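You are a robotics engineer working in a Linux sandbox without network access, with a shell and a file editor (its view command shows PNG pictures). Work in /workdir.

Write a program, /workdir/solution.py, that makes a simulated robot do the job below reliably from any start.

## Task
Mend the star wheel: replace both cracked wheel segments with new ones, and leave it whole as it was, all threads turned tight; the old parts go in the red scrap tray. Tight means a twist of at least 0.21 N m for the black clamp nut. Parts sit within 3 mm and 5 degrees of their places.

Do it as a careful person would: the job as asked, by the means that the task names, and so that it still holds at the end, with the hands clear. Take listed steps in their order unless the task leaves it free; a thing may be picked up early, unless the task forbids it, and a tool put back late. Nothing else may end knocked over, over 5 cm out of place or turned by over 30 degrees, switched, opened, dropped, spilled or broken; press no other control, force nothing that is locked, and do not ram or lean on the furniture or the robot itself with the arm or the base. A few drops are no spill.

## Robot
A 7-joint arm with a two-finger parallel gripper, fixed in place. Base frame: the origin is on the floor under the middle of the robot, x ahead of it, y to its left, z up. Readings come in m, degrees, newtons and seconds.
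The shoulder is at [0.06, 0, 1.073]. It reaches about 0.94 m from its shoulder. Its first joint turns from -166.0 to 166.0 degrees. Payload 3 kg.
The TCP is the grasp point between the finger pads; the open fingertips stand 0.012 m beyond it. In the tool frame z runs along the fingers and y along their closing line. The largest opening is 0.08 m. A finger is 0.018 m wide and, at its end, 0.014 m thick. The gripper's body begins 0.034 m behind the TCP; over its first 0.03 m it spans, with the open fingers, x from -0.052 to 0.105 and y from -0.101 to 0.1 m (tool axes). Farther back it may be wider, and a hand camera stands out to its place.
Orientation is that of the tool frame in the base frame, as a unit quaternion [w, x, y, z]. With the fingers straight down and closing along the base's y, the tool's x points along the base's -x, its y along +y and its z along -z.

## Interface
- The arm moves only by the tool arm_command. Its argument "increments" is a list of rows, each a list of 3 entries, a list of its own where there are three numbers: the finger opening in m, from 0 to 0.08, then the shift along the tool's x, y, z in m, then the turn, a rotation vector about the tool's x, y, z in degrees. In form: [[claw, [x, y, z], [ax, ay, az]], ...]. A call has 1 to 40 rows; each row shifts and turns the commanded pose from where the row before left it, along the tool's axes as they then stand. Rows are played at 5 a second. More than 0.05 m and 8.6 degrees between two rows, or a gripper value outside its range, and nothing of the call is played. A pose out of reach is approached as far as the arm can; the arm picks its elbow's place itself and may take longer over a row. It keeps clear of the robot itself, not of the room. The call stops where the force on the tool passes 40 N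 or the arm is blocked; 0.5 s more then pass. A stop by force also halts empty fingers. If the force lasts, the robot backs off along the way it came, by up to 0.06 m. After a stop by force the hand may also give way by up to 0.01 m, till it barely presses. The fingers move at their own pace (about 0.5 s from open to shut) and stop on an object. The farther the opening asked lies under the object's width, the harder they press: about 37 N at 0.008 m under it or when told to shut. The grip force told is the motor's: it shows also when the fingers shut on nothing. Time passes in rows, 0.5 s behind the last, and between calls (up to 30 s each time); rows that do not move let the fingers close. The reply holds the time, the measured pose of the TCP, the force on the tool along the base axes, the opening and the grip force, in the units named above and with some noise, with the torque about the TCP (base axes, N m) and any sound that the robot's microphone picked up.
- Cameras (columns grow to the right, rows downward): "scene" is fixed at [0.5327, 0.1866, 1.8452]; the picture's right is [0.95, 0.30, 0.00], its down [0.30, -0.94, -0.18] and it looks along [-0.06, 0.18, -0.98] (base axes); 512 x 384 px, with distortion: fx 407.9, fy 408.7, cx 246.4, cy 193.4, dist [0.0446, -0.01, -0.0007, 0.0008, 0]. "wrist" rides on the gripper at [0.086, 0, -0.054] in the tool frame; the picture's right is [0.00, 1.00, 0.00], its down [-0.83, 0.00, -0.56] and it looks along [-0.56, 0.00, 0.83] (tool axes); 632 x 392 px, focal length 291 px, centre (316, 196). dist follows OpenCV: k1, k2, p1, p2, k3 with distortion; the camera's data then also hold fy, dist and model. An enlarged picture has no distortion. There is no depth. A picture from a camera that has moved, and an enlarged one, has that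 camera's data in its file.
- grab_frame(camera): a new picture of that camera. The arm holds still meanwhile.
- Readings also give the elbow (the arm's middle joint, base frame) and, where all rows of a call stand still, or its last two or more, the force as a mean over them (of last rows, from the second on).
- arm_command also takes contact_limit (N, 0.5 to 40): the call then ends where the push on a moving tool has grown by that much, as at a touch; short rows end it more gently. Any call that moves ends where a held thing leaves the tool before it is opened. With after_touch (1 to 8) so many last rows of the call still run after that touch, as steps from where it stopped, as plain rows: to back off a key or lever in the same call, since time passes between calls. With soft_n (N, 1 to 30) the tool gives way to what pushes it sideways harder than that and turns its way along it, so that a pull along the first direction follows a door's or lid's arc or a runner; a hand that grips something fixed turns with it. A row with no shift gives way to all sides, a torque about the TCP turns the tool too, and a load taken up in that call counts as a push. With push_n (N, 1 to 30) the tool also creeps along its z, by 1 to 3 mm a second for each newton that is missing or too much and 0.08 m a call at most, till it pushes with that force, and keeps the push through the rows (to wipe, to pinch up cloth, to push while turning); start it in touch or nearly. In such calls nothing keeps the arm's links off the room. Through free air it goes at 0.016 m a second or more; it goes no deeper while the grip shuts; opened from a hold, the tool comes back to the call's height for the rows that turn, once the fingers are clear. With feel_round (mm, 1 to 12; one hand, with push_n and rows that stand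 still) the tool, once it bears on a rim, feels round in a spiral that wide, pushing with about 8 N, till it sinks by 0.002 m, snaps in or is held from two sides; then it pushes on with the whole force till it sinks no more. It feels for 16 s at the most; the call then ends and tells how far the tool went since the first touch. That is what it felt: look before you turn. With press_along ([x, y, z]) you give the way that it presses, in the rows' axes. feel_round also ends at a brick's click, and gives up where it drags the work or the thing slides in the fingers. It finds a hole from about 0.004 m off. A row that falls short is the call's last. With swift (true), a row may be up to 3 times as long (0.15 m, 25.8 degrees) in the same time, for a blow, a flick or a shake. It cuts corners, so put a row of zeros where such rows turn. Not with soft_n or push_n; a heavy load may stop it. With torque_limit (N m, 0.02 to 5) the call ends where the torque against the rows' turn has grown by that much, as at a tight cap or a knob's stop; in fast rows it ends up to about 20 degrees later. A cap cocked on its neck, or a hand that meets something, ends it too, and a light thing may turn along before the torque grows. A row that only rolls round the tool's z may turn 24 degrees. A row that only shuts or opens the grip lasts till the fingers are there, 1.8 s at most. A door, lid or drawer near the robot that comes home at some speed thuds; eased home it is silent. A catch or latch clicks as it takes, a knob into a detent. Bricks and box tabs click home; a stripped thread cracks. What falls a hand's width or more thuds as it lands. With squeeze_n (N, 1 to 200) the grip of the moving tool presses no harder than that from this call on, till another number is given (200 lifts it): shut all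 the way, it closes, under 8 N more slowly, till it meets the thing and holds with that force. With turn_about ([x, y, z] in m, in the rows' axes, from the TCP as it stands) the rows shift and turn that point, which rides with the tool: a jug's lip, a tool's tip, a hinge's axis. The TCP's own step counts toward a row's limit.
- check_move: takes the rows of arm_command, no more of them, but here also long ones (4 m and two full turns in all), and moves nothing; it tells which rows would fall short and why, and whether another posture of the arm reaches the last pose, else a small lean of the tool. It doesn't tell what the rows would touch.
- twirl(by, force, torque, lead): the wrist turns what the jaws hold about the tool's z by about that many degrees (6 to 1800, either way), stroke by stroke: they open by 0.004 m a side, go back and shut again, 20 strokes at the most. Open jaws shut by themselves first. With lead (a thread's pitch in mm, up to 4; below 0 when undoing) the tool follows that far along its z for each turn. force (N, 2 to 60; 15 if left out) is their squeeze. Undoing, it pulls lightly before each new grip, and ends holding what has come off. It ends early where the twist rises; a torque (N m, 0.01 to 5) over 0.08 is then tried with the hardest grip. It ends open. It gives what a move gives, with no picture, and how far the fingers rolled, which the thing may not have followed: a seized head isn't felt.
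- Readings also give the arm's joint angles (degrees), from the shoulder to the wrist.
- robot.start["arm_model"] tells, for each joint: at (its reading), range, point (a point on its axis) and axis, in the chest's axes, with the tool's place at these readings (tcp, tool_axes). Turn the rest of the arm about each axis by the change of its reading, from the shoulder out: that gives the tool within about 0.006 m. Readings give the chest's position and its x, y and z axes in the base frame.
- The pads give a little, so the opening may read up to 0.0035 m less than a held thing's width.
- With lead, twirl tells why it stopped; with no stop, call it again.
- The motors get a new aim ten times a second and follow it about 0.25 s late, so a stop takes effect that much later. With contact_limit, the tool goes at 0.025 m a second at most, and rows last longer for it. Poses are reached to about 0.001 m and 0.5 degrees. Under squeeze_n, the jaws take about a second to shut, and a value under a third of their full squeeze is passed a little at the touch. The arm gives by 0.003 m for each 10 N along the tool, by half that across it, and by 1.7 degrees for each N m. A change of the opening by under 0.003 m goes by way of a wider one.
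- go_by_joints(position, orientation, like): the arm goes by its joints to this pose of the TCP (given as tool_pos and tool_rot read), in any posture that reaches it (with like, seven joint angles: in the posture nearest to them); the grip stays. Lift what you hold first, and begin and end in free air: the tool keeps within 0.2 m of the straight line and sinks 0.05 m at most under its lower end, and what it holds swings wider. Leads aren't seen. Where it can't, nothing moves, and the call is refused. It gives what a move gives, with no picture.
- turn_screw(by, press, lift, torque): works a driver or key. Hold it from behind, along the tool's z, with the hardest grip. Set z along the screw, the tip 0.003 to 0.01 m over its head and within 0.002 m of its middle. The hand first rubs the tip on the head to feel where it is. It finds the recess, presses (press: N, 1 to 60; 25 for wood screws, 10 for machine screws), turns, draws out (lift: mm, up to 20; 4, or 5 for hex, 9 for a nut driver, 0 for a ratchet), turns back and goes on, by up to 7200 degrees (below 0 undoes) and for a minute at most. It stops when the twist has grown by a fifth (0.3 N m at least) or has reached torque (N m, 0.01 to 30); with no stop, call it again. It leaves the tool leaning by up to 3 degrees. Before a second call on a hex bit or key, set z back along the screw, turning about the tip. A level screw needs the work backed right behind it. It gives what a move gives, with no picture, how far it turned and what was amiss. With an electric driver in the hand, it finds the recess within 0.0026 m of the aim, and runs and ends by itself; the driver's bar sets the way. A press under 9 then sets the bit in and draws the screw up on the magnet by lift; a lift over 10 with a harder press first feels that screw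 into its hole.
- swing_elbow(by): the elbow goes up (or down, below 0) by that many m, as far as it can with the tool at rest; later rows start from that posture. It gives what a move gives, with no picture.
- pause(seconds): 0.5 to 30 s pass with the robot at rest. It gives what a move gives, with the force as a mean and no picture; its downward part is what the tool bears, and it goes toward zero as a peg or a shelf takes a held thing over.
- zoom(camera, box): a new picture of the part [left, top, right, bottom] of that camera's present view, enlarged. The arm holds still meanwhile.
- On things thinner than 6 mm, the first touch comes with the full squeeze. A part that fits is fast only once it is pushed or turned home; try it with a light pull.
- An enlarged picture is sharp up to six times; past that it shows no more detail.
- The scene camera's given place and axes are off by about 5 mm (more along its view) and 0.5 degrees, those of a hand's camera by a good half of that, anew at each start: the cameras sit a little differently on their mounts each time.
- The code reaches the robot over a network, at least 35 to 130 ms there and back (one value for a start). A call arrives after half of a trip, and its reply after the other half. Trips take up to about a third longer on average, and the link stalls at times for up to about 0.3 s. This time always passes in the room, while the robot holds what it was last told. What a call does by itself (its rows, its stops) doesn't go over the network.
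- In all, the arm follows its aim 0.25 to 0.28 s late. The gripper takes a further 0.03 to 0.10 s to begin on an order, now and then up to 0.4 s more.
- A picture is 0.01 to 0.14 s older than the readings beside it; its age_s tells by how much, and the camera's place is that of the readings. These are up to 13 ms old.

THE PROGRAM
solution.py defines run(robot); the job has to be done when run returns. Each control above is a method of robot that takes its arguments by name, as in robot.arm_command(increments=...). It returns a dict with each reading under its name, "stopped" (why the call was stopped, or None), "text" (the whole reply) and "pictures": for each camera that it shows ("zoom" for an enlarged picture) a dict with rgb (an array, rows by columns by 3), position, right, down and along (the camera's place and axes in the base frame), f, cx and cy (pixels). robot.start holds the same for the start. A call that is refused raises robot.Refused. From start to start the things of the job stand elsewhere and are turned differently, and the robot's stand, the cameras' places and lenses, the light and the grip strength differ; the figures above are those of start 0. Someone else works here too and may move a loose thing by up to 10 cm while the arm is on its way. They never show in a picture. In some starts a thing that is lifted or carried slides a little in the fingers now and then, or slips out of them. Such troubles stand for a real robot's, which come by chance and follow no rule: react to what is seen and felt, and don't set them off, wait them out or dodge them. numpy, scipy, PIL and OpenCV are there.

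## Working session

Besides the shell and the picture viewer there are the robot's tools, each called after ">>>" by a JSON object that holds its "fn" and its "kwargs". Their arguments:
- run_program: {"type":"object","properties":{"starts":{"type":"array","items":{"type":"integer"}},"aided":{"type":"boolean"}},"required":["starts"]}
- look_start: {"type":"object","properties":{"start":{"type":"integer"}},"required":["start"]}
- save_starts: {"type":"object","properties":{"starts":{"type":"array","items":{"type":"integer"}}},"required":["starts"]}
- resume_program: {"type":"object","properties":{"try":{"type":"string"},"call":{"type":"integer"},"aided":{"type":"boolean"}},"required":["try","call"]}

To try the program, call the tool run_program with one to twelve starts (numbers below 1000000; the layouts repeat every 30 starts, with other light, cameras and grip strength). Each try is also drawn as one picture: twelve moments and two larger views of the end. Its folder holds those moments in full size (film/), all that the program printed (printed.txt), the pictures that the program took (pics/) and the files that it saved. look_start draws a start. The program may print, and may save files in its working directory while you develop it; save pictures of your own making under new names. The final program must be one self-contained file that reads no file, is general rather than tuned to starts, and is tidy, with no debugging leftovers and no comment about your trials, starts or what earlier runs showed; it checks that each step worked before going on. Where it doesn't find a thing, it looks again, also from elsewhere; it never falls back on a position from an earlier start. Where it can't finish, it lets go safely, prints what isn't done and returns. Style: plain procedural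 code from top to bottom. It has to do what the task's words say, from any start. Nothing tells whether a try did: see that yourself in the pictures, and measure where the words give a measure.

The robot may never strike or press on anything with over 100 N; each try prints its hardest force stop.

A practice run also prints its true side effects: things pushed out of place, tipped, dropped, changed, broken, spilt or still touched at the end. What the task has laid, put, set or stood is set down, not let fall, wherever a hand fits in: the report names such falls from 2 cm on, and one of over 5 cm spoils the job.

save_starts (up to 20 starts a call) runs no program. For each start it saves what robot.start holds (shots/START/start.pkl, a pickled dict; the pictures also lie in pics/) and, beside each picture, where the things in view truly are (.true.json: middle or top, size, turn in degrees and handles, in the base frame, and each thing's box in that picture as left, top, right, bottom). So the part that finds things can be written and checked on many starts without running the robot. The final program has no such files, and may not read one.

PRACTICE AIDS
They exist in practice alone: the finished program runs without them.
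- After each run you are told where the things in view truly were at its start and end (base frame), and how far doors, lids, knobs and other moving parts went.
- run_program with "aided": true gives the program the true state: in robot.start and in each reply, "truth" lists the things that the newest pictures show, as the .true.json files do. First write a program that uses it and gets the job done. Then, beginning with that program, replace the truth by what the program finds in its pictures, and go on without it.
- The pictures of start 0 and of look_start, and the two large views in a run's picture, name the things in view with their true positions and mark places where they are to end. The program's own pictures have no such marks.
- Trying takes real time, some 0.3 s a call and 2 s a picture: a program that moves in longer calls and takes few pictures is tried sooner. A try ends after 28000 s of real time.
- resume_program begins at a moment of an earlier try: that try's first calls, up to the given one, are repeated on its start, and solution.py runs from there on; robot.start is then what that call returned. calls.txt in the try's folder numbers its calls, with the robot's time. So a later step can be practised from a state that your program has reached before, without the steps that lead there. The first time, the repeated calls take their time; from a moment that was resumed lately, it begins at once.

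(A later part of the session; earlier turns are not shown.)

```bash
cd /workdir && wc -l src/*.py && cat src/f_job.py
```

```text
  275 src/a_geometry.py
  119 src/b_motion.py
  327 src/c_vision.py
  249 src/d_survey.py
  296 src/e_handling.py
  297 src/f_job.py
 1563 total
# ---------------------------------------------------------------- the nuts

NUT_OPENING = 0.04
THREAD_LENGTH = 0.0075


def nut_hand(angle):
    """The hand on a seated nut, midway in a stroke, with the knob beside the fingers."""
    return min((nut_seat(angle) @ turn("z", spin) @ GRASPS["nut"][0].pose for spin in (0, 180)), key=wrist_turn)


def roll_from(hand, pose):
    step = inv(hand) @ pose
    return np.degrees(np.arctan2(step[1, 0], step[0, 0]))


def new_grip(hand):
    """Steps that open the fingers, swing them round the nut to this pose and shut them."""
    here = hand @ turn("z", roll_from(hand, arm.aim))
    swing = [here] + line(here, hand, swing=24) + [hand]
    return [(arm.claw, here)] + [(NUT_OPENING, pose) for pose in swing] + [(0.0, hand)]


def is_on_nut():
    return abs(arm.reading["width"] - GRASPS["nut"][0].width) < GRASPS["nut"][0].leeway


def is_held_down(height):
    """Whether a light pull from this height has left the hand where it was."""
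    return tool()[2, 3] - height < 0.0025 or arm.reading["contact_force"][2] < -3.5


def stud_under(part):
    """The angle of the stud that this part is on, if it is a nut; else None."""
    for angle in STUD_ANGLES:
        x, y, z = apply(inv(nut_seat(angle)) @ part.pose, np.array([0, 0, NUT_HEIGHT / 2]))
        if part.kind == "nut" and np.hypot(x, y) < 0.005 and 0 < z < 0.022:
            return angle
    return None


def unscrew(nut, angle):
    """Undo a nut stroke by stroke until a light pull lifts it off its stud."""
    rise = np.clip(nut.pose[2, 3] - nut_seat(angle)[2, 3], 0, THREAD_LENGTH)
    start = raised(nut_hand(angle), rise) @ turn("z", STROKE)
    grip(NUT_OPENING)
    if not (travel(raised(start, 0.06)) and move(raised(start, 0.025)) and settle(raised(start, 0.025))
            and move(start, step=0.005, contact_limit=6)):
        raise RuntimeError("the fingers did not get round a nut")
    for _ in range(50):
        start = raised(nut_hand(angle), rise) @ turn("z", STROKE)
        rise = min(rise + THREAD_PITCH * 2 * STROKE / 360, THREAD_LENGTH + 0.0005)
        end = raised(nut_hand(angle), rise) @ turn("z", -STROKE)
        play(new_grip(start))
        if not is_on_nut():
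            grip(NUT_OPENING)
            move(raised(arm.aim, 0.06), step=0.02)
            return find_again(nut)
        if not play([(0.0, pose) for pose in line(start, raised(end, 0.004), swing=24)]):
            break
        if not is_held_down(end[2, 3]):
            take_hold(nut, GRASPS["nut"][0])
            if move(raised(arm.aim, 0.045), step=0.005, contact_limit=8) or not is_holding():
                return
            arm.held = None
    raise RuntimeError("a nut did not come off")


def start_thread(nut, angle):
    """Set the held nut on its stud and turn it until the thread withstands a light pull."""
    pose = raised(nut_hand(angle) @ turn("z", -STROKE) @ inv(nut.grasp.pose), THREAD_LENGTH)
    for x, y in ((0, 0), (0, 0), (0.001, 0), (-0.001, 0)):
        if not carry_over(nut, pose, 0.05):
            return False
        slid, tipped = gap(nut.in_hand, inv(nut.grasp.pose))
        if slid > 0.005 or tipped > 4:
            return False
        aim = shift(*pose[:3, :3] @ nut.grasp.pose[:3, :3] @ [x, y, 0]) @ pose
        hand = aim @ inv(nut.in_hand)
        move(raised(hand, 0.008), step=0.01)
        settle(raised(hand, 0.008))
        if not move(raised(hand, -0.005), step=0.001, contact_limit=4) and is_holding():
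            aim = raised(aim, tool()[2, 3] - hand[2, 3] - 0.0015)
            dbg("touch", tool()[2, 3] - hand[2, 3])
            play([(0.0, aim @ turn("z", -roll) @ inv(nut.in_hand)) for roll in range(0, 2 * STROKE + 1, 8)])
            pressed, height = arm.aim, tool()[2, 3]
            move(at_height(pressed, height + 0.004))
            if is_holding() and is_held_down(height):
                move(at_height(pressed, height))
                nut.pose, nut.place, arm.held = nut_seat(angle), "wheel", None
                grip(NUT_OPENING)
                return True
        move(raised(arm.aim, 0.055), step=0.01)
    return False


def turn_on(hand, by, swing, torque):
    """Take a new grip and turn the nut on. Gives the angle turned and whether the torque was met."""
    start = hand @ turn("z", -by / 2)
    if not play(new_grip(start)):
        raise RuntimeError("the fingers met something beside a nut")
    play([(0.0, pose) for pose in line(start, hand @ turn("z", by / 2), swing=swing)], torque_limit=torque)
    if not is_on_nut():
        raise RuntimeError("a nut is no longer on its stud")
    return roll_from(start, tool()), "torque" in (arm.reading["stopped"] or "")


def tighten(angle):
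    """Run a started nut down and turn it tight, which two fresh grips in a row have to show."""
    turned, tight = 2 * STROKE, 0
    seated = False
    for _ in range(45):
        hand = raised(nut_hand(angle), max(0, THREAD_LENGTH - turned * THREAD_PITCH / 360))
        if seated:
            roll, seated = turn_on(hand, 60, 2.5, TIGHT)
            tight = tight + 1 if seated else 0
        else:
            roll, seated = turn_on(hand, 2 * STROKE, 12, 0.12)
        turned += roll
        if tight == 2:
            break
    grip(NUT_OPENING)
    move(raised(arm.aim, 0.06), step=0.02)
    dbg("turned", turned)
    if tight < 2 or turned * THREAD_PITCH / 360 < 0.8 * THREAD_LENGTH:
        raise RuntimeError("a nut did not go down tight on the plate")


# ---------------------------------------------------------------- segments and plate

def slot_grasps(segment, angle):
    """The grasps that fit at this place on the wheel: in the middle if the studs allow it."""
    for group in (GRASPS["segment"][:2], GRASPS["segment"][2:6]):
        fitting = [grasp for grasp in group if can_reach(segment, slot_pose(angle), grasp)]
        if fitting:
            return fitting
    raise RuntimeError("the hand can't get at a segment's place")


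def tray_poses(segment, grasp):
    """The free halves of the tray where this grasp can lay the segment; failing that, on top."""
    for level in (TRAY_FLOOR, TRAY_FLOOR + SEGMENT_THICKNESS):
        halves = [world.tray.pose @ turn("z", side) @ shift(-0.035, 0, level) for side in (90, -90)]
        free = [pose for pose in halves
                if distance(body_points("segment", raised(pose, 0.008)), others(segment)).min() > 0.001]
        if free:
            return sorted((pose for pose in free if can_reach(segment, pose, grasp)),
                          key=lambda pose: gap(segment.pose, pose)[1])
    return []


def shows_tray(view):
    """Whether the picture is red where the tray should be, and nowhere else."""
    expected = hull_mask(view, [apply(world.tray.pose, OUTLINES["tray"].points)]) == 0
    wrong = ((is_red(view.rgb) != expected) * uncovered(view, others(world.tray))).mean()
    dbg("tray", wrong)
    return wrong < 0.04


def put_in_tray(segment):
    for pose in tray_poses(segment, segment.grasp):
        if not (is_holding() and carry_over(segment, pose, 0.08)):
            break
        if not shows_tray(look()):
            if park(segment):
                find_again(world.tray)
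            break
        if set_down(segment, pose, "tray"):
            return True
    return False


def scrap(segment):
    bring(segment, put_in_tray, [grasp for grasp in GRASPS["segment"] if grasp.rank < 6 and tray_poses(segment, grasp)])


def put_in_place(part, pose, nudges):
    """Lower the held part over its pins or studs; where it catches, lift it and aim anew."""
    for nudge in nudges:
        if not (is_holding() and carry_over(part, pose, 0.05 + world.wheel[2, 3] - pose[2, 3])):
            return False
        hand = pose @ nudge @ inv(part.in_hand)
        if move(raised(hand, 0.021), step=0.005, contact_limit=8) and settle(raised(hand, 0.021)):
            move(raised(hand, -0.005), step=0.002, contact_limit=8)
        dbg("seat", part.name, (inv(pose) @ tool() @ part.in_hand)[:3, 3] * 1000)
        if is_holding() and tool()[2, 3] - hand[2, 3] < 0.003:
            let_go(part, pose, "wheel")
            return confirm(part) and is_in_place(part.kind, part.pose, pose)
        move(raised(hand, 0.05), step=0.01)
    return False


def fit_segment(segment, angle):
    nudges = [shift(x, y) for x, y in ((0.0007, 0), (0.0014, 0), (0.0012, 0.001), (0.0012, -0.001), (0.0022, 0))]
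    bring(segment, lambda part: put_in_place(part, slot_pose(angle), nudges), slot_grasps(segment, angle))


def fill_slots(segments):
    """Fit each segment that is off its pins, until all four are seen in their places."""
    for _ in range(4):
        for angle, segment in segments.items():
            if segment.place != "wheel":
                fit_segment(segment, angle)
        if all(segment.place == "wheel" for segment in segments.values()):
            loose = loose_segments()
            if not loose:
                return
            find_again(loose[0])
    raise RuntimeError("the segments do not all lie on their pins")


def put_plate_on(plate):
    pose = min((plate_seat() @ turn("z", angle) for angle in STUD_ANGLES),
               key=lambda pose: wrist_turn(pose @ plate.grasp.pose))
    nudges = [shift(x, y) for x, y in ((0, 0), (0, 0), (0.001, 0), (-0.001, 0), (0, 0.001), (0, -0.001))]
    return put_in_place(plate, pose, nudges + [turn("z", 1), turn("z", -1)])


# ---------------------------------------------------------------- the job

def inspect(old):
    """Look the finished wheel and the tray over."""
    views = look_round(world.wheel[:3, 3])
    for part in world.things:
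        if part.place == "wheel" and not shows_at(part, views, part.pose):
            raise RuntimeError(f"the {part.name} does not show in its place")
    if any(is_cracked(views, slot_pose(angle)) for angle in SLOT_ANGLES):
        raise RuntimeError("a cracked segment is still on the wheel")
    view = look_from(min(viewpoints(), key=lambda hand: norm((hand @ shift(-0.1))[:2, 3] - world.tray.pose[:2, 3])))
    for segment in old:
        if votes([view], is_blue, ring_points(segment.pose, [0.08], np.arange(-35, 36, 5), SEGMENT_THICKNESS)).mean() < 0:
            raise RuntimeError("a cracked segment does not show in the tray")


def mend(steps_left):
    views = measure_wheel()
    add_thing("stand", world.wheel, "fixed")
    segments = {angle: add_thing("segment", slot_pose(angle), "wheel") for angle in SLOT_ANGLES}
    plate = add_thing("plate", plate_seat(), "wheel")
    nuts = {angle: add_thing("nut", nut_seat(angle), "wheel") for angle in STUD_ANGLES}
    slots = [angle for angle in SLOT_ANGLES if is_cracked(views, slot_pose(angle))]
    if len(slots) != 2:
        raise RuntimeError(f"{len(slots)} segments look cracked instead of two")
    spares = survey_bench()
    steps_left.pop(0)

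    for part in [*nuts.values(), plate]:
        bring(part, park)
    steps_left.pop(0)

    old = [segments[angle] for angle in slots]
    for segment in old:
        segment.name = "cracked segment"
        scrap(segment)
    steps_left.pop(0)

    spares.sort(key=lambda spare: norm(middle("segment", spare.pose) - world.wheel[:3, 3]))
    slots.sort(key=lambda angle: -norm(middle("segment", slot_pose(angle)) - middle("segment", spares[1].pose)))
    sound = {angle: segment for angle, segment in segments.items() if angle not in slots}
    segments = dict(zip(slots, spares)) | sound
    bring(plate, put_plate_on, prepare=lambda: fill_slots(segments))
    steps_left.pop(0)

    for angle, nut in nuts.items():
        bring(nut, lambda part: start_thread(part, angle))
        tighten(angle)
    steps_left.pop(0)

    inspect(old)
    steps_left.pop(0)


def stand_down():
    """Set down whatever is in the hand, open it and lift it clear."""
    try:
        if is_holding():
            move(raised(arm.aim, 0.04), step=0.01, contact_limit=10)
            park(arm.held)
    except (RuntimeError, arm.robot.Refused):
        move(at_height(arm.aim, bench_height()), step=0.004, contact_limit=4)
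    grip(min(0.08, arm.reading["width"] + 0.01))
    move(raised(arm.aim, 0.08), step=0.01, contact_limit=10)


def run(robot):
    arm.robot, arm.reading, arm.claw, arm.held = robot, robot.start, 0.08, None
    arm.aim = tool()
    arm.mount = inv(arm.aim) @ camera_pose(robot.start["pictures"]["wrist"])
    world.wheel, world.tray, world.things = None, None, []
    steps_left = ["find the parts", "take off the nuts and the plate", "put the cracked segments in the tray",
                  "fit the new segments and the plate", "put the nuts back and tighten them", "check the result"]
    try:
        mend(steps_left)
        print("The wheel is mended, its nuts are tight and the cracked segments lie in the tray.")
    except (RuntimeError, robot.Refused) as trouble:
        print(f"Stopped because {trouble}. Not done: {'; '.join(steps_left)}.")
        stand_down()
```

```bash
cd /workdir && cat src/a_geometry.py src/b_motion.py && cat dev/build.py dev/ed.py dev/twist.py
```

```text
"""Mend the star wheel: swap its cracked segments for new ones and clamp it up again.

Poses are 4 x 4 matrices in the base frame. A part's own frame lies in its underside
with z up; a segment's lies on the wheel's axis, with x toward the segment's middle.
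"""

from types import SimpleNamespace

import cv2
import numpy as np
from numpy.linalg import inv, norm
from scipy.ndimage import map_coordinates
from scipy.optimize import least_squares
from scipy.spatial.transform import Rotation

# The wheel's make, in m. Heights count from the carrier that the segments lie on.
BENCH = -0.062
BENCH_EDGE = -0.22
SEGMENT_THICKNESS = 0.016
PLATE_THICKNESS = 0.008
NUT_HEIGHT = 0.020
STUD_CIRCLE = 0.044
STUD_TOP = 0.033
STUD_ANGLES = (0, 120, 240)
SLOT_ANGLES = (0, 90, 180, 270)
THREAD_PITCH = 0.00125
TRAY_FLOOR = 0.004
LEAFLET_WIDTH, LEAFLET_DEPTH, LEAFLET_HEIGHT = 0.42, 0.193, 0.265

TIGHT = 0.34        # N m, well above the 0.21 that counts as tight
STROKE = 48         # degrees either way before a finger meets the plate's knob
SHOULDER = np.array([0.06, 0.0, 1.073])
DOWN = np.diag([-1.0, 1.0, -1.0, 1.0])

arm = SimpleNamespace(robot=None, reading=None, aim=None, claw=None, mount=None, held=None)
world = SimpleNamespace(wheel=None, tray=None, things=[])


# ---------------------------------------------------------------- poses

def shift(x=0.0, y=0.0, z=0.0):
    pose = np.eye(4)
    pose[:3, 3] = x, y, z
    return pose


def twist(six):
    """The pose of a shift (m) and a rotation vector (radians), or a stack of such."""
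    six = np.array(six, float)
    pose = np.zeros(six.shape[:-1] + (4, 4)) + np.eye(4)
    pose[..., :3, 3] = six[..., :3]
    pose[..., :3, :3] = Rotation.from_rotvec(six[..., 3:]).as_matrix()
    return pose


def turn(axis, degrees):
    return twist(np.radians(degrees) * np.eye(6)[3 + "xyz".index(axis)])


def apply(pose, points):
    """The points moved by a pose, or by each of a stack of poses."""
    if pose.ndim == 3:
        return points @ pose[:, :3, :3].swapaxes(1, 2) + pose[:, None, :3, 3]
    return points @ pose[:3, :3].T + pose[:3, 3]


def raised(pose, by):
    return shift(z=by) @ pose


def at_height(pose, height):
    return raised(pose, height - pose[2, 3])


def gap(a, b):
    """Distance in m and angle in degrees between two poses."""
    step = inv(a) @ b
    return norm(step[:3, 3]), np.degrees(Rotation.from_matrix(step[:3, :3]).magnitude())


def azimuth(pose):
    return np.degrees(np.arctan2(*(pose[:2, 3] - SHOULDER[:2])[::-1]))


def yaw_and_lean(hand):
    """The hand's yaw, unwrapped to the wrist's range, and its lean from straight down."""
    axes = hand[:3, :3] @ DOWN[:3, :3]
    yaw = np.degrees(np.arctan2(axes[1, 0] - axes[0, 1], axes[0, 0] + axes[1, 1]))
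    lean = Rotation.from_matrix(turn("z", -yaw)[:3, :3] @ axes).as_rotvec()
    return azimuth(hand) + (yaw - azimuth(hand) + 135) % 360 - 135, lean


def wrist_turn(hand):
    """How far the wrist stands from the middle of its range, in degrees."""
    return abs(yaw_and_lean(hand)[0] - azimuth(hand) - 43)


# ---------------------------------------------------------------- shapes
# A face is a function that gives the signed distance from a flat outline.

def disc(radius, angle=0.0, away=0.0):
    middle = (turn("z", angle) @ shift(away))[:2, 3]
    return lambda q: norm(q - middle, axis=-1) - radius


def oblong(half_x, half_y, corner=0.001):
    core = np.array([half_x, half_y]) - corner
    return lambda q: norm(np.maximum(abs(q) - core, 0), axis=-1) + np.minimum((abs(q) - core).max(-1), 0) - corner


def wheel_face(q):
    radius = norm(q, axis=-1)
    angle = (np.arctan2(q[..., 1], q[..., 0]) + np.pi / 12) % (np.pi / 6) - np.pi / 12
    pocket = 0.0185 - np.hypot(radius * np.cos(angle) - 0.124, radius * np.sin(angle))
    return np.maximum(radius - 0.130, pocket)


def segment_face(q):
    ends = (abs(q[..., 1]) - q[..., 0]) / np.sqrt(2) + 0.0004
    return np.max([wheel_face(q), 0.058 - norm(q, axis=-1), ends], axis=0)


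def hole_face(q):
    return np.min([disc(0.00475, angle, STUD_CIRCLE)(q) for angle in STUD_ANGLES], axis=0)


def plate_face(q):
    return np.maximum(disc(0.080)(q), -hole_face(q))


def nut_face(q):
    return np.maximum(disc(0.0141)(q), -disc(0.0041)(q))


def tray_face(q):
    return oblong(0.1120, 0.1070, 0.012)(q)


def leaflet_side_face(q):
    slope = np.array([-LEAFLET_HEIGHT, LEAFLET_DEPTH]) / np.hypot(LEAFLET_HEIGHT, LEAFLET_DEPTH)
    return np.max([q @ slope, -q[..., 1], q[..., 0] - LEAFLET_DEPTH], axis=0) - 0.008


def outward(face, points):
    slope = np.stack([face(points + step) - face(points - step) for step in 1e-5 * np.eye(2)], -1)
    return slope / np.maximum(norm(slope, axis=-1, keepdims=True), 1e-12)


def prism(face, low, high, every=3, pose=np.eye(4)):
    """A face drawn up from low to high, with an outline point every few mm."""
    ticks = np.arange(-0.3, 0.3, 0.001)
    filled = (face(np.stack(np.meshgrid(ticks, ticks), -1)) < 0).astype(np.uint8)
    contours = cv2.findContours(filled, cv2.RETR_LIST, cv2.CHAIN_APPROX_NONE)[0]
    outline = ticks[np.vstack([contour[::every, 0] for contour in contours])]
    for _ in range(3):
        outline = outline - face(outline)[:, None] * outward(face, outline)
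    rims = np.vstack([np.c_[outline, np.full(len(outline), z)] for z in (low, high)])
    return SimpleNamespace(face=face, low=low, high=high, inward=inv(pose), outline=outline,
                           normals=outward(face, outline), points=apply(pose, rims))


SOLIDS = {
    "segment": [prism(segment_face, 0, SEGMENT_THICKNESS)],
    "plate": [prism(plate_face, 0, PLATE_THICKNESS, 2), prism(disc(0.009), 0.008, 0.056)],
    "nut": [prism(nut_face, 0.0055, NUT_HEIGHT, 2), prism(disc(0.011), 0, 0.005)],
    "tray": [prism(oblong(0.003, half), 0, 0.035, 10, turn("z", angle) @ shift(away))
             for angle, away, half in ((0, 0.112, 0.11), (90, 0.107, 0.115), (180, 0.112, 0.11), (270, 0.107, 0.115))],
    "stand": [prism(oblong(0.08, 0.08), BENCH, BENCH + 0.012, 10), prism(disc(0.10), -0.012, 0, 8)]
             + [prism(disc(0.005, angle, STUD_CIRCLE), 0, STUD_TOP) for angle in STUD_ANGLES],
    "leaflet": [prism(leaflet_side_face, -LEAFLET_WIDTH / 2 - 0.008, LEAFLET_WIDTH / 2 + 0.008,
                      10, turn("x", 90))],
}
OUTLINES = {
    "wheel": prism(wheel_face, 0, SEGMENT_THICKNESS, 4),
    "tray": prism(tray_face, 0, 0.035, 8),
    **{kind: SOLIDS[kind][0] for kind in ("segment", "plate", "nut")},
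}
MIDDLES = {"segment": shift(0.088), "plate": shift(), "nut": shift(), "tray": shift()}


def make_thing(kind, pose, place="bench", name=None):
    return SimpleNamespace(kind=kind, pose=pose, place=place, name=name or kind, in_hand=None, grasp=None)


def add_thing(kind, pose, place="bench", name=None):
    thing = make_thing(kind, pose, place, name)
    world.things.append(thing)
    return thing


def others(*parts):
    return [thing for thing in world.things if not any(thing is part for part in parts)]


def middle(kind, pose):
    return (pose @ MIDDLES[kind])[..., :3, 3]


def laid_flat(kind, pose, height):
    """The level pose at this height that has the same middle and heading."""
    yaw = np.degrees(np.arctan2(pose[1, 0] - pose[0, 1], pose[0, 0] + pose[1, 1]))
    return shift(*middle(kind, pose)[:2], height) @ turn("z", yaw) @ inv(MIDDLES[kind])


def bench_height():
    return world.wheel[2, 3] + BENCH


def body_points(kind, pose):
    return apply(pose, np.vstack([solid.points for solid in SOLIDS[kind]]))


def lowest(kind, pose):
    return body_points(kind, pose)[:, 2].min()


def solid_distance(solid, points):
    points = apply(solid.inward, points)
    across = solid.face(points[..., :2])
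    along = np.maximum(solid.low - points[..., 2], points[..., 2] - solid.high)
    return (np.hypot(np.maximum(across, 0), np.maximum(along, 0))
            + np.minimum(np.maximum(across, along), 0))


def distance(points, things):
    """Each point's distance from the nearest of these things."""
    nearest = np.ones(points.shape[:-1])
    for thing in things:
        local = apply(inv(thing.pose), points)
        for solid in SOLIDS[thing.kind]:
            nearest = np.minimum(nearest, solid_distance(solid, local))
    return nearest


def block(xs, ys, zs, spacing):
    """Points over the surface of a box."""
    ticks = [np.linspace(*ends, 2 + int(abs(ends[1] - ends[0]) / spacing)) for ends in (xs, ys, zs)]
    solid = np.stack(np.meshgrid(*ticks, indexing="ij"), -1)
    skin = np.ones(solid.shape[:3], bool)
    skin[1:-1, 1:-1, 1:-1] = False
    return solid[skin]


FINGER = block((-0.009, 0.009), (0, 0.014), (-0.036, 0.012), 0.008)
FINGER[:, 1] *= np.interp(FINGER[:, 2], (-0.024, 0.012), (1.9, 1.0))
HAND_BODY = np.vstack([
    block((-0.020, 0.020), (-0.101, 0.101), (-0.050, -0.034), 0.012),
    block((-0.032, 0.032), (-0.101, 0.101), (-0.115, -0.060), 0.020),
    block((-0.052, -0.025), (-0.018, 0.018), (-0.083, -0.045), 0.015),
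    block((0.074, 0.110), (-0.014, 0.014), (-0.084, -0.048), 0.012),
    block((0.030, 0.085), (-0.010, 0.010), (-0.100, -0.070), 0.020),
    block((-0.050, 0.050), (-0.050, 0.050), (-0.300, -0.120), 0.040),
])


def fingers(opening):
    finger = FINGER + [0, opening / 2, 0]
    return finger, finger * [1, -1, 1]


def hand_room(hands, opening, things, gripped=()):
    """The room that the hand has to spare at these poses; below zero it is too close."""
    tips = np.array([apply(hand, np.vstack(fingers(opening))) for hand in hands])
    body = np.array([apply(hand, HAND_BODY) for hand in hands])
    return min(distance(tips, things).min() - 0.002, distance(body, [*things, *gripped]).min() - 0.006,
               tips[..., 2].min() - bench_height() - 0.001, body[..., 2].min() - bench_height() - 0.006)


def in_reach(hand):
    wrist = hand[:3, 3] - 0.207 * hand[:3, 2] - SHOULDER
    along = wrist @ hand[:3, 2]
    stretch = np.hypot(along, norm(wrist - along * hand[:3, 2]) - 0.088)
    return stretch < 0.705 and norm(wrist[:2]) > 0.27 and wrist_turn(hand) < 143


# ---------------------------------------------------------------- moving

def tool():
    w, x, y, z = arm.reading["tool_rot"]
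    return twist([*arm.reading["tool_pos"], *Rotation.from_quat([x, y, z, w]).as_rotvec()])


def line(start, end, step=0.04, swing=8.0):
    """Poses from start to end, at most step (m) and swing (degrees) apart."""
    (yaw0, lean0), (yaw1, lean1) = yaw_and_lean(start), yaw_and_lean(end)
    way = end[:3, 3] - start[:3, 3]
    angle = np.hypot(yaw1 - yaw0, np.degrees(norm(lean1 - lean0)))
    count = max(1, int(np.ceil(max(norm(way) / step, angle / swing) - 0.001)))
    return [shift(*start[:3, 3] + share * way) @ turn("z", yaw0 + share * (yaw1 - yaw0))
            @ twist([0, 0, 0, *lean0 + share * (lean1 - lean0)]) @ DOWN
            for share in np.arange(1, count + 1) / count]


def as_rows(steps):
    rows, last = [], arm.aim
    for claw, pose in steps:
        step, last = inv(last) @ pose, pose
        swing = Rotation.from_matrix(step[:3, :3]).as_rotvec(degrees=True)
        rows.append([float(claw), step[:3, 3].round(7).tolist(), swing.round(5).tolist()])
    return rows


def play(steps, **options):
    """Run (opening, pose) steps. False if the arm stopped short.

    The fingers close gently, and press with all their force from the next call on.
    """
    for first in range(0, len(steps), 40):
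        batch = steps[first:first + 40]
        squeeze = 25 if arm.claw or any(claw for claw, _ in batch) else 200
        arm.reading = arm.robot.arm_command(increments=as_rows(batch), squeeze_n=squeeze, **options)
        arm.claw, arm.aim = batch[-1]
        if arm.held:
            arm.held.pose = tool() @ arm.held.in_hand
        if arm.reading["stopped"] or "out of reach" in arm.reading["text"]:
            arm.aim = tool()
            return False
    return True


def move(goal, step=0.04, **options):
    return play([(arm.claw, pose) for pose in line(arm.aim, goal, step)], **options)


def grip(opening):
    play([(opening, arm.aim)])


def settle(goal):
    """Nudge the hand until it measures up to the goal."""
    for _ in range(6):
        error = tool()[:3, 3] - goal[:3, 3]
        if norm(error[:2]) < 0.0005 and abs(error[2]) < 0.001 and gap(tool(), goal)[1] < 0.35:
            break
        arm.aim = tool()
        if not move(goal):
            return False
    arm.aim = goal
    return True


def is_holding():
    return arm.held is not None and abs(arm.reading["width"] - arm.held.grasp.width) < arm.held.grasp.leeway


def load_points(kind, in_hand, hands):
    """The points of a held part at these poses of the hand."""
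    points = body_points(kind, in_hand)[::2]
    return np.array([apply(hand, points) for hand in hands])


def is_open_air(hands):
    """Whether hand and load pass these poses well clear of all, and over any loose thing."""
    things = others(arm.held)
    points = np.array([apply(hand, np.vstack(fingers(arm.claw))) for hand in hands])
    if arm.held:
        points = np.hstack([points, load_points(arm.held.kind, arm.held.in_hand, hands)])
    return (points[..., 2].min() > bench_height() + 0.04 and distance(points, things).min() > 0.012
            and hand_room(hands, arm.claw, things) > 0.008)


def route(start, goal):
    """Up, across at the lowest clear height, and down; by way of the wheel if need be."""
    over_wheel = shift(*world.wheel[:3, 3]) @ turn("z", azimuth(world.wheel)) @ shift(-0.1) @ DOWN
    for corners in ([start, goal], [start, over_wheel, goal]):
        for rise in np.arange(0, 0.3, 0.015):
            height = min(start[2, 3], goal[2, 3]) + rise
            stops = [at_height(corner, max(height, corner[2, 3])) for corner in corners]
            across = [pose for a, b in zip(stops, stops[1:]) for pose in line(a, b, 0.02)]
            if all(map(in_reach, across)) and is_open_air([stops[0]] + across):
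                return [start] + stops + [goal]
    return None


def travel(goal):
    """Go to the goal through free air, from higher up if the arm is stopped. False if the load is lost."""
    for _ in range(2):
        stops = route(arm.aim, goal)
        if stops is None:
            raise RuntimeError("there is no clear way for the arm")
        pace = (0.015, 6.0) if arm.held else (0.04, 8.0)
        steps = []
        for start, end in zip(stops, stops[1:]):
            if end is goal or not np.allclose(start, end):
                steps += [(arm.claw, pose) for pose in line(start, end, *pace) + [end]]
        arrived = play(steps)
        if arm.held and not is_holding():
            return False
        if arrived:
            return True
        move(raised(arm.aim, 0.06), step=0.01, contact_limit=10)
    raise RuntimeError("the arm was stopped on its way")


import sys,glob,re
# build.py [clean] [x=extra.py] [replay=TRY:CALL]
a=sys.argv[1:]; s=''.join(open(f).read() for f in sorted(glob.glob('/workdir/src/[a-z]_*.py')))
if 'clean' in a:
    s=''.join(l for l in s.splitlines(True) if not l.lstrip().startswith('dbg(')).rstrip()+'\n'
else:
    for x in a:
        if x.startswith('x='): s+=open(x[2:]).read()
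    rp=[x[7:].split(':') for x in a if x.startswith('replay=')]
    s+='\n_REPLAY=%r\n'%((f'/workdir/runs/{rp[0][0]}/rec.pkl',int(rp[0][1])) if rp else None,)+open('/workdir/dev/harness.py').read()
open('/workdir/solution.py','w').write(s)
def sub(f,a,b,n=1):
    import glob
    p=glob.glob('/workdir/src/'+f+'*')[0]; s=open(p).read(); assert s.count(a)>=1,(f,a); open(p,'w').write(s.replace(a,b) if n==0 else s.replace(a,b,n))
def put(f,name,new):
    """replace top-level function `name` by new text"""
    import glob,re
    p=glob.glob('/workdir/src/'+f+'*')[0]; s=open(p).read()
    m=re.search(r'^def '+name+r'\(.*?(?=\n\n\n|\n*\Z)',s,re.S|re.M); assert m,name
    open(p,'w').write(s[:m.start()]+new.strip('\n')+s[m.end():])


def _yaw(angle):
    T = [t for t in arm.reading['truth'] if 'nut' in t['name'] and norm(np.array(t['centre'][:2]) - nut_seat(angle)[:2, 3]) < 0.01]
    return int(T[0]['yaw']) if T else None
def _odd():
    for l in arm.reading['text'].split('\n'):
        if l.split(':')[0] not in _KEYS and not l.startswith(('joints allow', 'mean force', 'stopped in row', 'truth')): print('   !', l[:150])
def inspect(old):
    for angle in STUD_ANGLES[::-1]:
        hand = nut_hand(angle)
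        grip(NUT_OPENING); travel(raised(hand, 0.06)); look(); move(raised(hand, 0.025)); settle(raised(hand, 0.025)); move(hand, step=0.005, contact_limit=6)
        out = [_yaw(angle)]
        for limit in (0.55, 0.55, 0.55, 3, 3, 3):
            roll, met = turn_on(hand, 60, 2.5, limit); _odd()
            out.append((limit, int(roll), met, _yaw(angle)))
        print(angle, out)
        for _ in range(2):
            play(new_grip(hand @ turn('z', 10)))
            play([(0.0, p) for p in line(arm.aim, hand @ turn('z', -15), swing=5)])
        play(new_grip(hand @ turn('z', -40)))
        out = []
        for k in range(0, 22):
            T = []
            for _ in range(2):
                play([(0.0, hand @ turn('z', -40 + 4 * k))]); T.append(arm.reading['ft_torque'][2]); _odd()
            out.append((_yaw(angle), round(float(np.mean(T)), 2)))
        print(out)
        grip(NUT_OPENING); move(raised(arm.aim, 0.06), step=0.02)
    look()
```

```bash
cd /workdir && cat src/c_vision.py
```

```text
# ---------------------------------------------------------------- seeing

def camera_pose(picture):
    pose = shift(*picture["position"])
    axes = np.column_stack([picture["right"], picture["down"], picture["along"]])
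    pose[:3, :3] = Rotation.from_matrix(axes).as_matrix()
    return pose


def make_view(picture, on_hand):
    return SimpleNamespace(
        rgb=np.asarray(picture["rgb"], np.float32),
        focal=np.array([picture["f"], picture.get("fy", picture["f"])]),
        centre=np.array([picture["cx"], picture["cy"]]) - 0.5,
        dist=picture.get("dist", [0] * 5), fixed=camera_pose(picture),
        hand=tool() if on_hand else None, opening=arm.reading["width"])


def look(camera="wrist"):
    return make_view(arm.robot.grab_frame(camera=camera)["pictures"][camera], camera == "wrist")


def eye(view):
    return view.fixed if view.hand is None else view.hand @ arm.mount


def pixels(view, points):
    """Where points given in the camera's frame fall in its picture."""
    k1, k2, p1, p2, k3 = view.dist
    x, y = np.moveaxis(points[..., :2] / np.maximum(points[..., 2:], 0.002), -1, 0)
    r2 = np.minimum(x * x + y * y, 2.0)
    gain = 1 + r2 * (k1 + r2 * (k2 + r2 * k3))
    return view.centre + view.focal * np.stack([x * gain + 2 * p1 * x * y + p2 * (r2 + 2 * x * x),
                                                y * gain + 2 * p2 * x * y + p1 * (r2 + 2 * y * y)], -1)


def project(view, points):
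    return pixels(view, apply(inv(eye(view)), points))


def sample(image, spots, outside=0.0):
    return map_coordinates(image, [spots[..., 1], spots[..., 0]], order=1, cval=outside)


def hull_mask(view, bodies):
    """0 for the pixels in or right beside the hulls of these sets of points, else 1."""
    free = np.ones(view.rgb.shape[:2], np.float32)
    for body in bodies:
        local = apply(inv(eye(view)), body)
        local = local[local[:, 2] > 0.01]
        if len(local) > 2:
            cv2.fillConvexPoly(free, cv2.convexHull(pixels(view, local).round().astype(np.int32)), 0)
    return cv2.erode(free, np.ones((7, 7)))


def uncovered(view, things, level=0.0):
    """1 for the pixels covered neither by the fingers nor by what of these things tops the level."""
    bodies = [apply(thing.pose, solid.points) for thing in things for solid in SOLIDS[thing.kind]]
    bodies = [body for body in bodies if body[:, 2].max() > level + 0.002]
    if view.hand is not None:
        bodies += [apply(view.hand, finger) for finger in fingers(view.opening)]
    return hull_mask(view, bodies)


def is_blue(rgb):
    return rgb[..., 2] - rgb[..., 0] > 0.33 * (rgb[..., 2] + rgb[..., 0] + 10)


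def is_red(rgb):
    return rgb[..., 0] - rgb[..., 1] > 0.15 * (rgb[..., 0] + rgb[..., 1] + 10)


def is_black(rgb):
    return rgb.max(-1) < 0.55 * np.percentile(rgb.max(-1), 70)


def is_dark_spot(rgb):
    return rgb[..., 0] < 0.8 * cv2.medianBlur(rgb[..., 0].astype(np.uint8), 31)


# For each kind: the face that its colour fills, that colour, and the turns worth trying.
PATTERNS = {
    "segment": (segment_face, is_blue, range(0, 360, 6)),
    "plate": (hole_face, is_dark_spot, range(0, 120, 4)),
    "nut": (disc(0.016), is_black, [0]),
    "tray": (tray_face, is_red, range(0, 90, 5)),
}


def votes(views, colour, points, things=()):
    """From 1 where the views show this colour at the points to -1 where they don't; 0 if hidden."""
    total = seen = 0
    for view in views:
        spots, free = project(view, points), uncovered(view, things)
        total = total + sample(np.where(colour(view.rgb), free, -free), spots)
        seen = seen + sample(free, spots)
    return total / np.maximum(seen, 1)


def grid(half_x, half_y, cell):
    xs, ys = (cell * np.arange(-round(half / cell), round(half / cell) + 1) for half in (half_x, half_y))
    return np.stack(np.meshgrid(xs, ys, [0.0], indexing="ij"), -1)[:, :, 0]


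def match(chart, inside, around):
    """How well a pattern fits at each cell: coloured inside and not coloured around."""
    means = [cv2.filter2D(chart.astype(np.float32), -1, (mask / mask.sum()).astype(np.float32),
                          borderType=cv2.BORDER_CONSTANT) for mask in (inside, around)]
    return np.minimum(means[0], -means[1])


def candidates(kind, views, level, things):
    """Rough poses of the things of a kind that lie flat at this height, the likeliest first."""
    face, colour, yaws = PATTERNS[kind]
    cell, reach, margin = (0.005, 0.2, 0.02) if kind == "tray" else (0.0025, 0.12, 0.011)
    floor = at_height(world.wheel, level)
    cells = grid(0.45, 0.7, cell) + [0.1, 0, 0]
    body = OUTLINES[kind]
    height = body.high if kind == "plate" else (body.low + body.high) / 2
    chart = votes(views, colour, apply(raised(floor, height), cells), things)
    patch = grid(reach, reach, cell)
    scores = []
    for yaw in yaws:
        depth = face(apply(MIDDLES[kind] @ turn("z", -yaw), patch)[..., :2])
        scores.append(match(chart, depth < -0.001, abs(depth - margin) < 0.006))
    best, turns = np.max(scores, 0), np.argmax(scores, 0)
    poses = []
    while best.max() > 0.2 and len(poses) < 8:
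        peak = np.unravel_index(best.argmax(), best.shape)
        poses.append(floor @ shift(*cells[peak]) @ turn("z", yaws[turns[peak]]) @ inv(MIDDLES[kind]))
        best[norm(cells - cells[peak], axis=-1) < 0.025] = 0
    return poses


def contrast(kind, rgb):
    """A grey picture in which this kind of thing is bright, and the least step that counts."""
    if kind == "nut":
        image, least = -np.log(rgb.max(-1) + 15), 0.1
    elif kind == "plate":
        image, least = rgb[..., 0], 5
    elif kind == "tray":
        image, least = rgb[..., 0] - rgb[..., 1], 15
    else:
        image, least = rgb[..., 2] - rgb[..., 0], 15
    return cv2.GaussianBlur(image, (0, 0), 0.8), least


def find_edges(kind, view, to_camera, free, span):
    """Look across the thing's expected outline, span pixels each way, for its real edge.

    Gives the outline's points, their edge pixels, the edges' normals, and how many were in sight.
    """
    body, camera = OUTLINES[kind], inv(to_camera)[:3, 3]
    facing = ((camera[:2] - body.outline) * body.normals).sum(1) > 0
    bore = norm(body.outline, axis=1) < 0.008
    points = np.c_[body.outline, np.where(facing & ~bore & (kind != "plate"), body.low, body.high)]
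    normals = np.c_[body.normals, np.zeros(len(points))]
    spots = pixels(view, apply(to_camera, points))
    tangent = pixels(view, apply(to_camera, points + 0.0005 * np.cross([0, 0, 1], normals))) - spots
    across = tangent[:, ::-1] * [1, -1] / np.maximum(norm(tangent, axis=1, keepdims=True), 1e-9)
    beside = points + 0.0015 * normals
    across *= np.sign(((pixels(view, apply(to_camera, beside)) - spots) * across).sum(1))[:, None]

    sight = (camera - beside) / norm(camera - beside, axis=1, keepdims=True)
    rays = beside + np.arange(0.002, 0.08, 0.003)[:, None, None] * sight
    in_sight = sample(free, spots) > 0.9
    for solid in SOLIDS["plate"][1:] if kind == "plate" else [body]:
        in_sight &= bore | (solid_distance(solid, rays).min(0) > 0)

    image, least = contrast(kind, view.rgb)
    offsets = np.arange(-span - 1.5, span + 1.6, 0.5)
    probes = spots[:, None] + offsets[:, None] * across[:, None]
    profile = sample(image, probes, np.nan)
    steps = np.nan_to_num(profile[:, :-4] - profile[:, 4:]) * (sample(free, probes[:, 2:-2]) > 0.9)
    either_way = norm(body.outline, axis=1) > 0.06 if kind == "plate" else bore
    steps[either_way] = abs(steps[either_way])
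    peak = steps.argmax(1)
    found = in_sight & (steps.max(1) > least) & (peak > 0) & (peak < steps.shape[1] - 1)
    before, top, after = (steps[found, peak[found] + k] for k in (-1, 0, 1))
    offset = offsets[peak[found] + 2] + 0.25 * (before - after) / np.minimum(before - 2 * top + after, -1e-6)
    return points[found], spots[found] + offset[:, None] * across[found], across[found], in_sight.sum()


def fit_outline(kind, views, to_camera, leeway, spans, things=(), level=0.0):
    """Fit the numbers that to_camera(numbers, view) takes, so that the outline meets its edges.

    Gives the numbers, the share of the outline in sight that met an edge, and that many points.
    """
    leeway = np.array(leeway)
    numbers = np.zeros(len(leeway))
    masks = [uncovered(view, things, level) for view in views]
    for span in spans:
        edges = [find_edges(kind, view, to_camera(numbers, view), free, span)
                 for view, free in zip(views, masks)]

        def misses(trial):
            return np.concatenate([((pixels(view, apply(to_camera(trial, view), points)) - spots) * across).sum(1)
                                   for view, (points, spots, across, _) in zip(views, edges)])

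        numbers = least_squares(lambda trial: np.r_[misses(trial), 0.3 * trial / leeway], numbers,
                                loss="cauchy", f_scale=max(0.4, span / 6), x_scale=leeway).x
    depth = np.mean([(to_camera(numbers, view) @ MIDDLES.get(kind, shift()))[2, 3] for view in views])
    met = (abs(misses(numbers)) < (2.5 if kind == "tray" else 1 + 0.0004 * views[0].focal[0] / max(depth, 0.1))).sum()
    return numbers, met / max(1, sum(edge[3] for edge in edges)), met


def is_sure(kind, share, count, least=0.2):
    """Whether most of the outline in sight, and at least so much of the whole, met an edge."""
    return share > 0.55 and count > least * len(OUTLINES[kind].outline)


def refine(kind, views, pose, things):
    """The exact pose of a thing that lies flat near this pose, and its support: 0 if not there."""
    pivot = MIDDLES[kind]

    def moved(numbers):
        return pose @ pivot @ twist([*numbers[:2], 0, 0, 0, numbers[2]]) @ inv(pivot)

    numbers, share, count = fit_outline(kind, views, lambda numbers, view: inv(eye(view)) @ moved(numbers),
                                        [0.01, 0.01, 0.1], (10, 6, 3, 2), things, middle(kind, pose)[2])
    dbg("refine", kind, round(share, 2), count, numbers)
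    return moved(numbers), share * count * is_sure(kind, share, count)


def detect(kind, views, things):
    """The poses of the things of a kind on the bench, other than these things."""
    fits = [refine(kind, views, pose @ turn("z", spin), things) for spin in ((0, 90) if kind == "tray" else (0,))
            for pose in candidates(kind, views, bench_height(), things)]
    poses = []
    for pose, support in sorted(fits, key=lambda fit: -fit[1]):
        apart = 0.025 if kind == "nut" else 0.055
        if support and all(norm(middle(kind, pose) - middle(kind, other)) > apart for other in poses):
            poses.append(pose)
    return poses


def own_colour(kind, rgb):
    if kind == "plate":
        return ~(is_blue(rgb) | is_red(rgb) | is_black(rgb))
    return PATTERNS[kind][1](rgb)


def silhouette_marks(kind, views, poses, width):
    """For each pose, up to 1: whether its silhouette has the part's colour inside and an edge all round."""
    body = OUTLINES[kind]
    chosen = np.flatnonzero((norm(body.outline, axis=1) > 0.06) | (kind != "plate"))
    chosen = chosen[norm(body.outline[chosen], axis=1) > 0.008]
    chosen = np.tile(chosen[np.linspace(0, len(chosen), 40, endpoint=False).astype(int)], 2)
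    on_top = np.arange(80) >= 40
    rims = np.c_[body.outline[chosen], np.where(on_top, body.high, body.low)]
    sides, caps = np.c_[body.normals[chosen], 0 * on_top], np.outer(np.where(on_top, 1, -1), [0, 0, 1])
    total = 0
    for view in views:
        to_camera = inv(eye(view)) @ poses
        sight = inv(to_camera)[:, None, :3, 3] - rims
        on_edge = ((sight * sides).sum(-1) > 0) != ((sight * caps).sum(-1) > 0)
        inner, outer = (pixels(view, apply(to_camera, rims + way * (sides + caps))[on_edge]) for way in (-width, width))
        image, least = contrast(kind, view.rgb)
        free = uncovered(view, [])
        own = sample(np.where(own_colour(kind, view.rgb), free, -free), inner)
        step = np.minimum(abs(sample(image, inner) - sample(image, outer)) / (3 * least), 1)
        marks = np.zeros(on_edge.shape)
        marks[on_edge] = np.where(own > 0, own * step * sample(free, outer), own)
        total = total + marks.sum(1) / np.maximum(on_edge.sum(1), 1)
    return total / len(views)


def is_vacant(part, poses):
    """For each pose, whether the part could be there: not within a thing, nor in the place of its like."""
    body, things = OUTLINES[part.kind], others(part)
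    core = (body.outline - 0.004 * body.normals)[::len(body.outline) // 12]
    core = apply(poses, np.c_[core, np.full(len(core), (body.low + body.high) / 2)])
    shared = distance(core, [thing for thing in things if thing.kind == part.kind]) < 0
    return (shared.mean(1) < 0.2) & (distance(core.mean(1), things) > 0)


def search_pose(part, views, spot):
    """The pose near a spot, at any tilt, on the bench or on the wheel, that the views bear out best."""
    kind, things, random = part.kind, others(part), np.random.default_rng(0)
    pivot = raised(MIDDLES[kind], (OUTLINES[kind].low + OUTLINES[kind].high) / 2)
    size, tilt = (0.014, 1.0) if kind == "nut" else (0.07, 0.2)

    def marks(poses, width):
        return np.where(is_vacant(part, poses), silhouette_marks(kind, views, poses, min(width, size / 3)), -1)

    last = laid_flat(kind, part.pose, 0)
    guesses = [shift(*spot[:2] - middle(kind, last)[:2]) @ last] * 3 + candidates(kind, views, bench_height(), things)[:2]
    centres = random.choice([at_height(guess, 0) @ pivot for guess in guesses], 40000)
    poses = centres @ twist(random.standard_t(2, (40000, 6)) * [0.025, 0.025, 0, tilt, tilt, 0.4]) @ inv(pivot)
    rests = random.choice([BENCH, 0.008], len(poses)) + random.uniform(0, 0.02, len(poses)) + world.wheel[2, 3]
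    poses[:, 2, 3] += rests - apply(poses, OUTLINES[kind].points[::8])[..., 2].min(1)
    poses = poses[np.argsort(-marks(poses, 0.008))]
    for width, count in zip(np.geomspace(0.008, 0.001, 16), np.geomspace(200, 5, 16).astype(int)):
        steps = random.normal(size=(count, 60, 6)) * random.uniform(0, width, (count, 60, 1))
        steps[..., 3:] /= size
        steps[:, 0] = 0
        trials = (poses[:count, None] @ pivot @ twist(steps.reshape(-1, 6)).reshape(count, 60, 4, 4) @ inv(pivot))
        scores = marks(trials.reshape(-1, 4, 4), width).reshape(count, 60)
        poses = trials[np.arange(count), scores.argmax(1)][np.argsort(-scores.max(1))]
    if kind == "nut":
        centre = max((poses[0] @ pivot @ turn("x", flip) for flip in (0, 180)),
                     key=lambda centre: shows_boss(views, centre @ inv(pivot)))
        return (shift(*centre[:3, 3]) if centre[2, 2] > 0.87 else centre) @ inv(pivot)
    return poses[0]


def shows_boss(views, pose):
    """Up to 1 where the grey boss of a nut at this pose is seen, down to -1 where it is missed."""
    facing = [view for view in views if (inv(pose) @ eye(view))[2, 3] < 0]
    return -votes(facing, is_black, ring_points(pose, [0.0075], range(0, 360, 20), 0)).mean() if facing else 0


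def check_in_hand(part):
    """Look how the held part sits between the fingers now, and note it where that can be made out."""
    view = look()
    alike = [thing for thing in others(part) if thing.kind == part.kind]
    leeway = [0.004, 0.0005, 0.004] + ([0.002, 0.03, 0.002] if part.kind == "nut" else [0.02, 0.1, 0.05])
    for spans in ((6, 3, 2), (24, 16, 10, 6, 3, 2)):
        numbers, share, count = fit_outline(
            part.kind, [view], lambda numbers, _: inv(arm.mount) @ twist(numbers) @ part.in_hand,
            leeway, spans, alike)
        dbg("in hand", part.kind, round(share, 2), count, numbers[:3] * 1000, np.degrees(numbers[3:]))
        if is_sure(part.kind, share, count, 0.13 if part.kind == "segment" else 0.2):
            part.in_hand = twist(numbers) @ part.in_hand
            return
```

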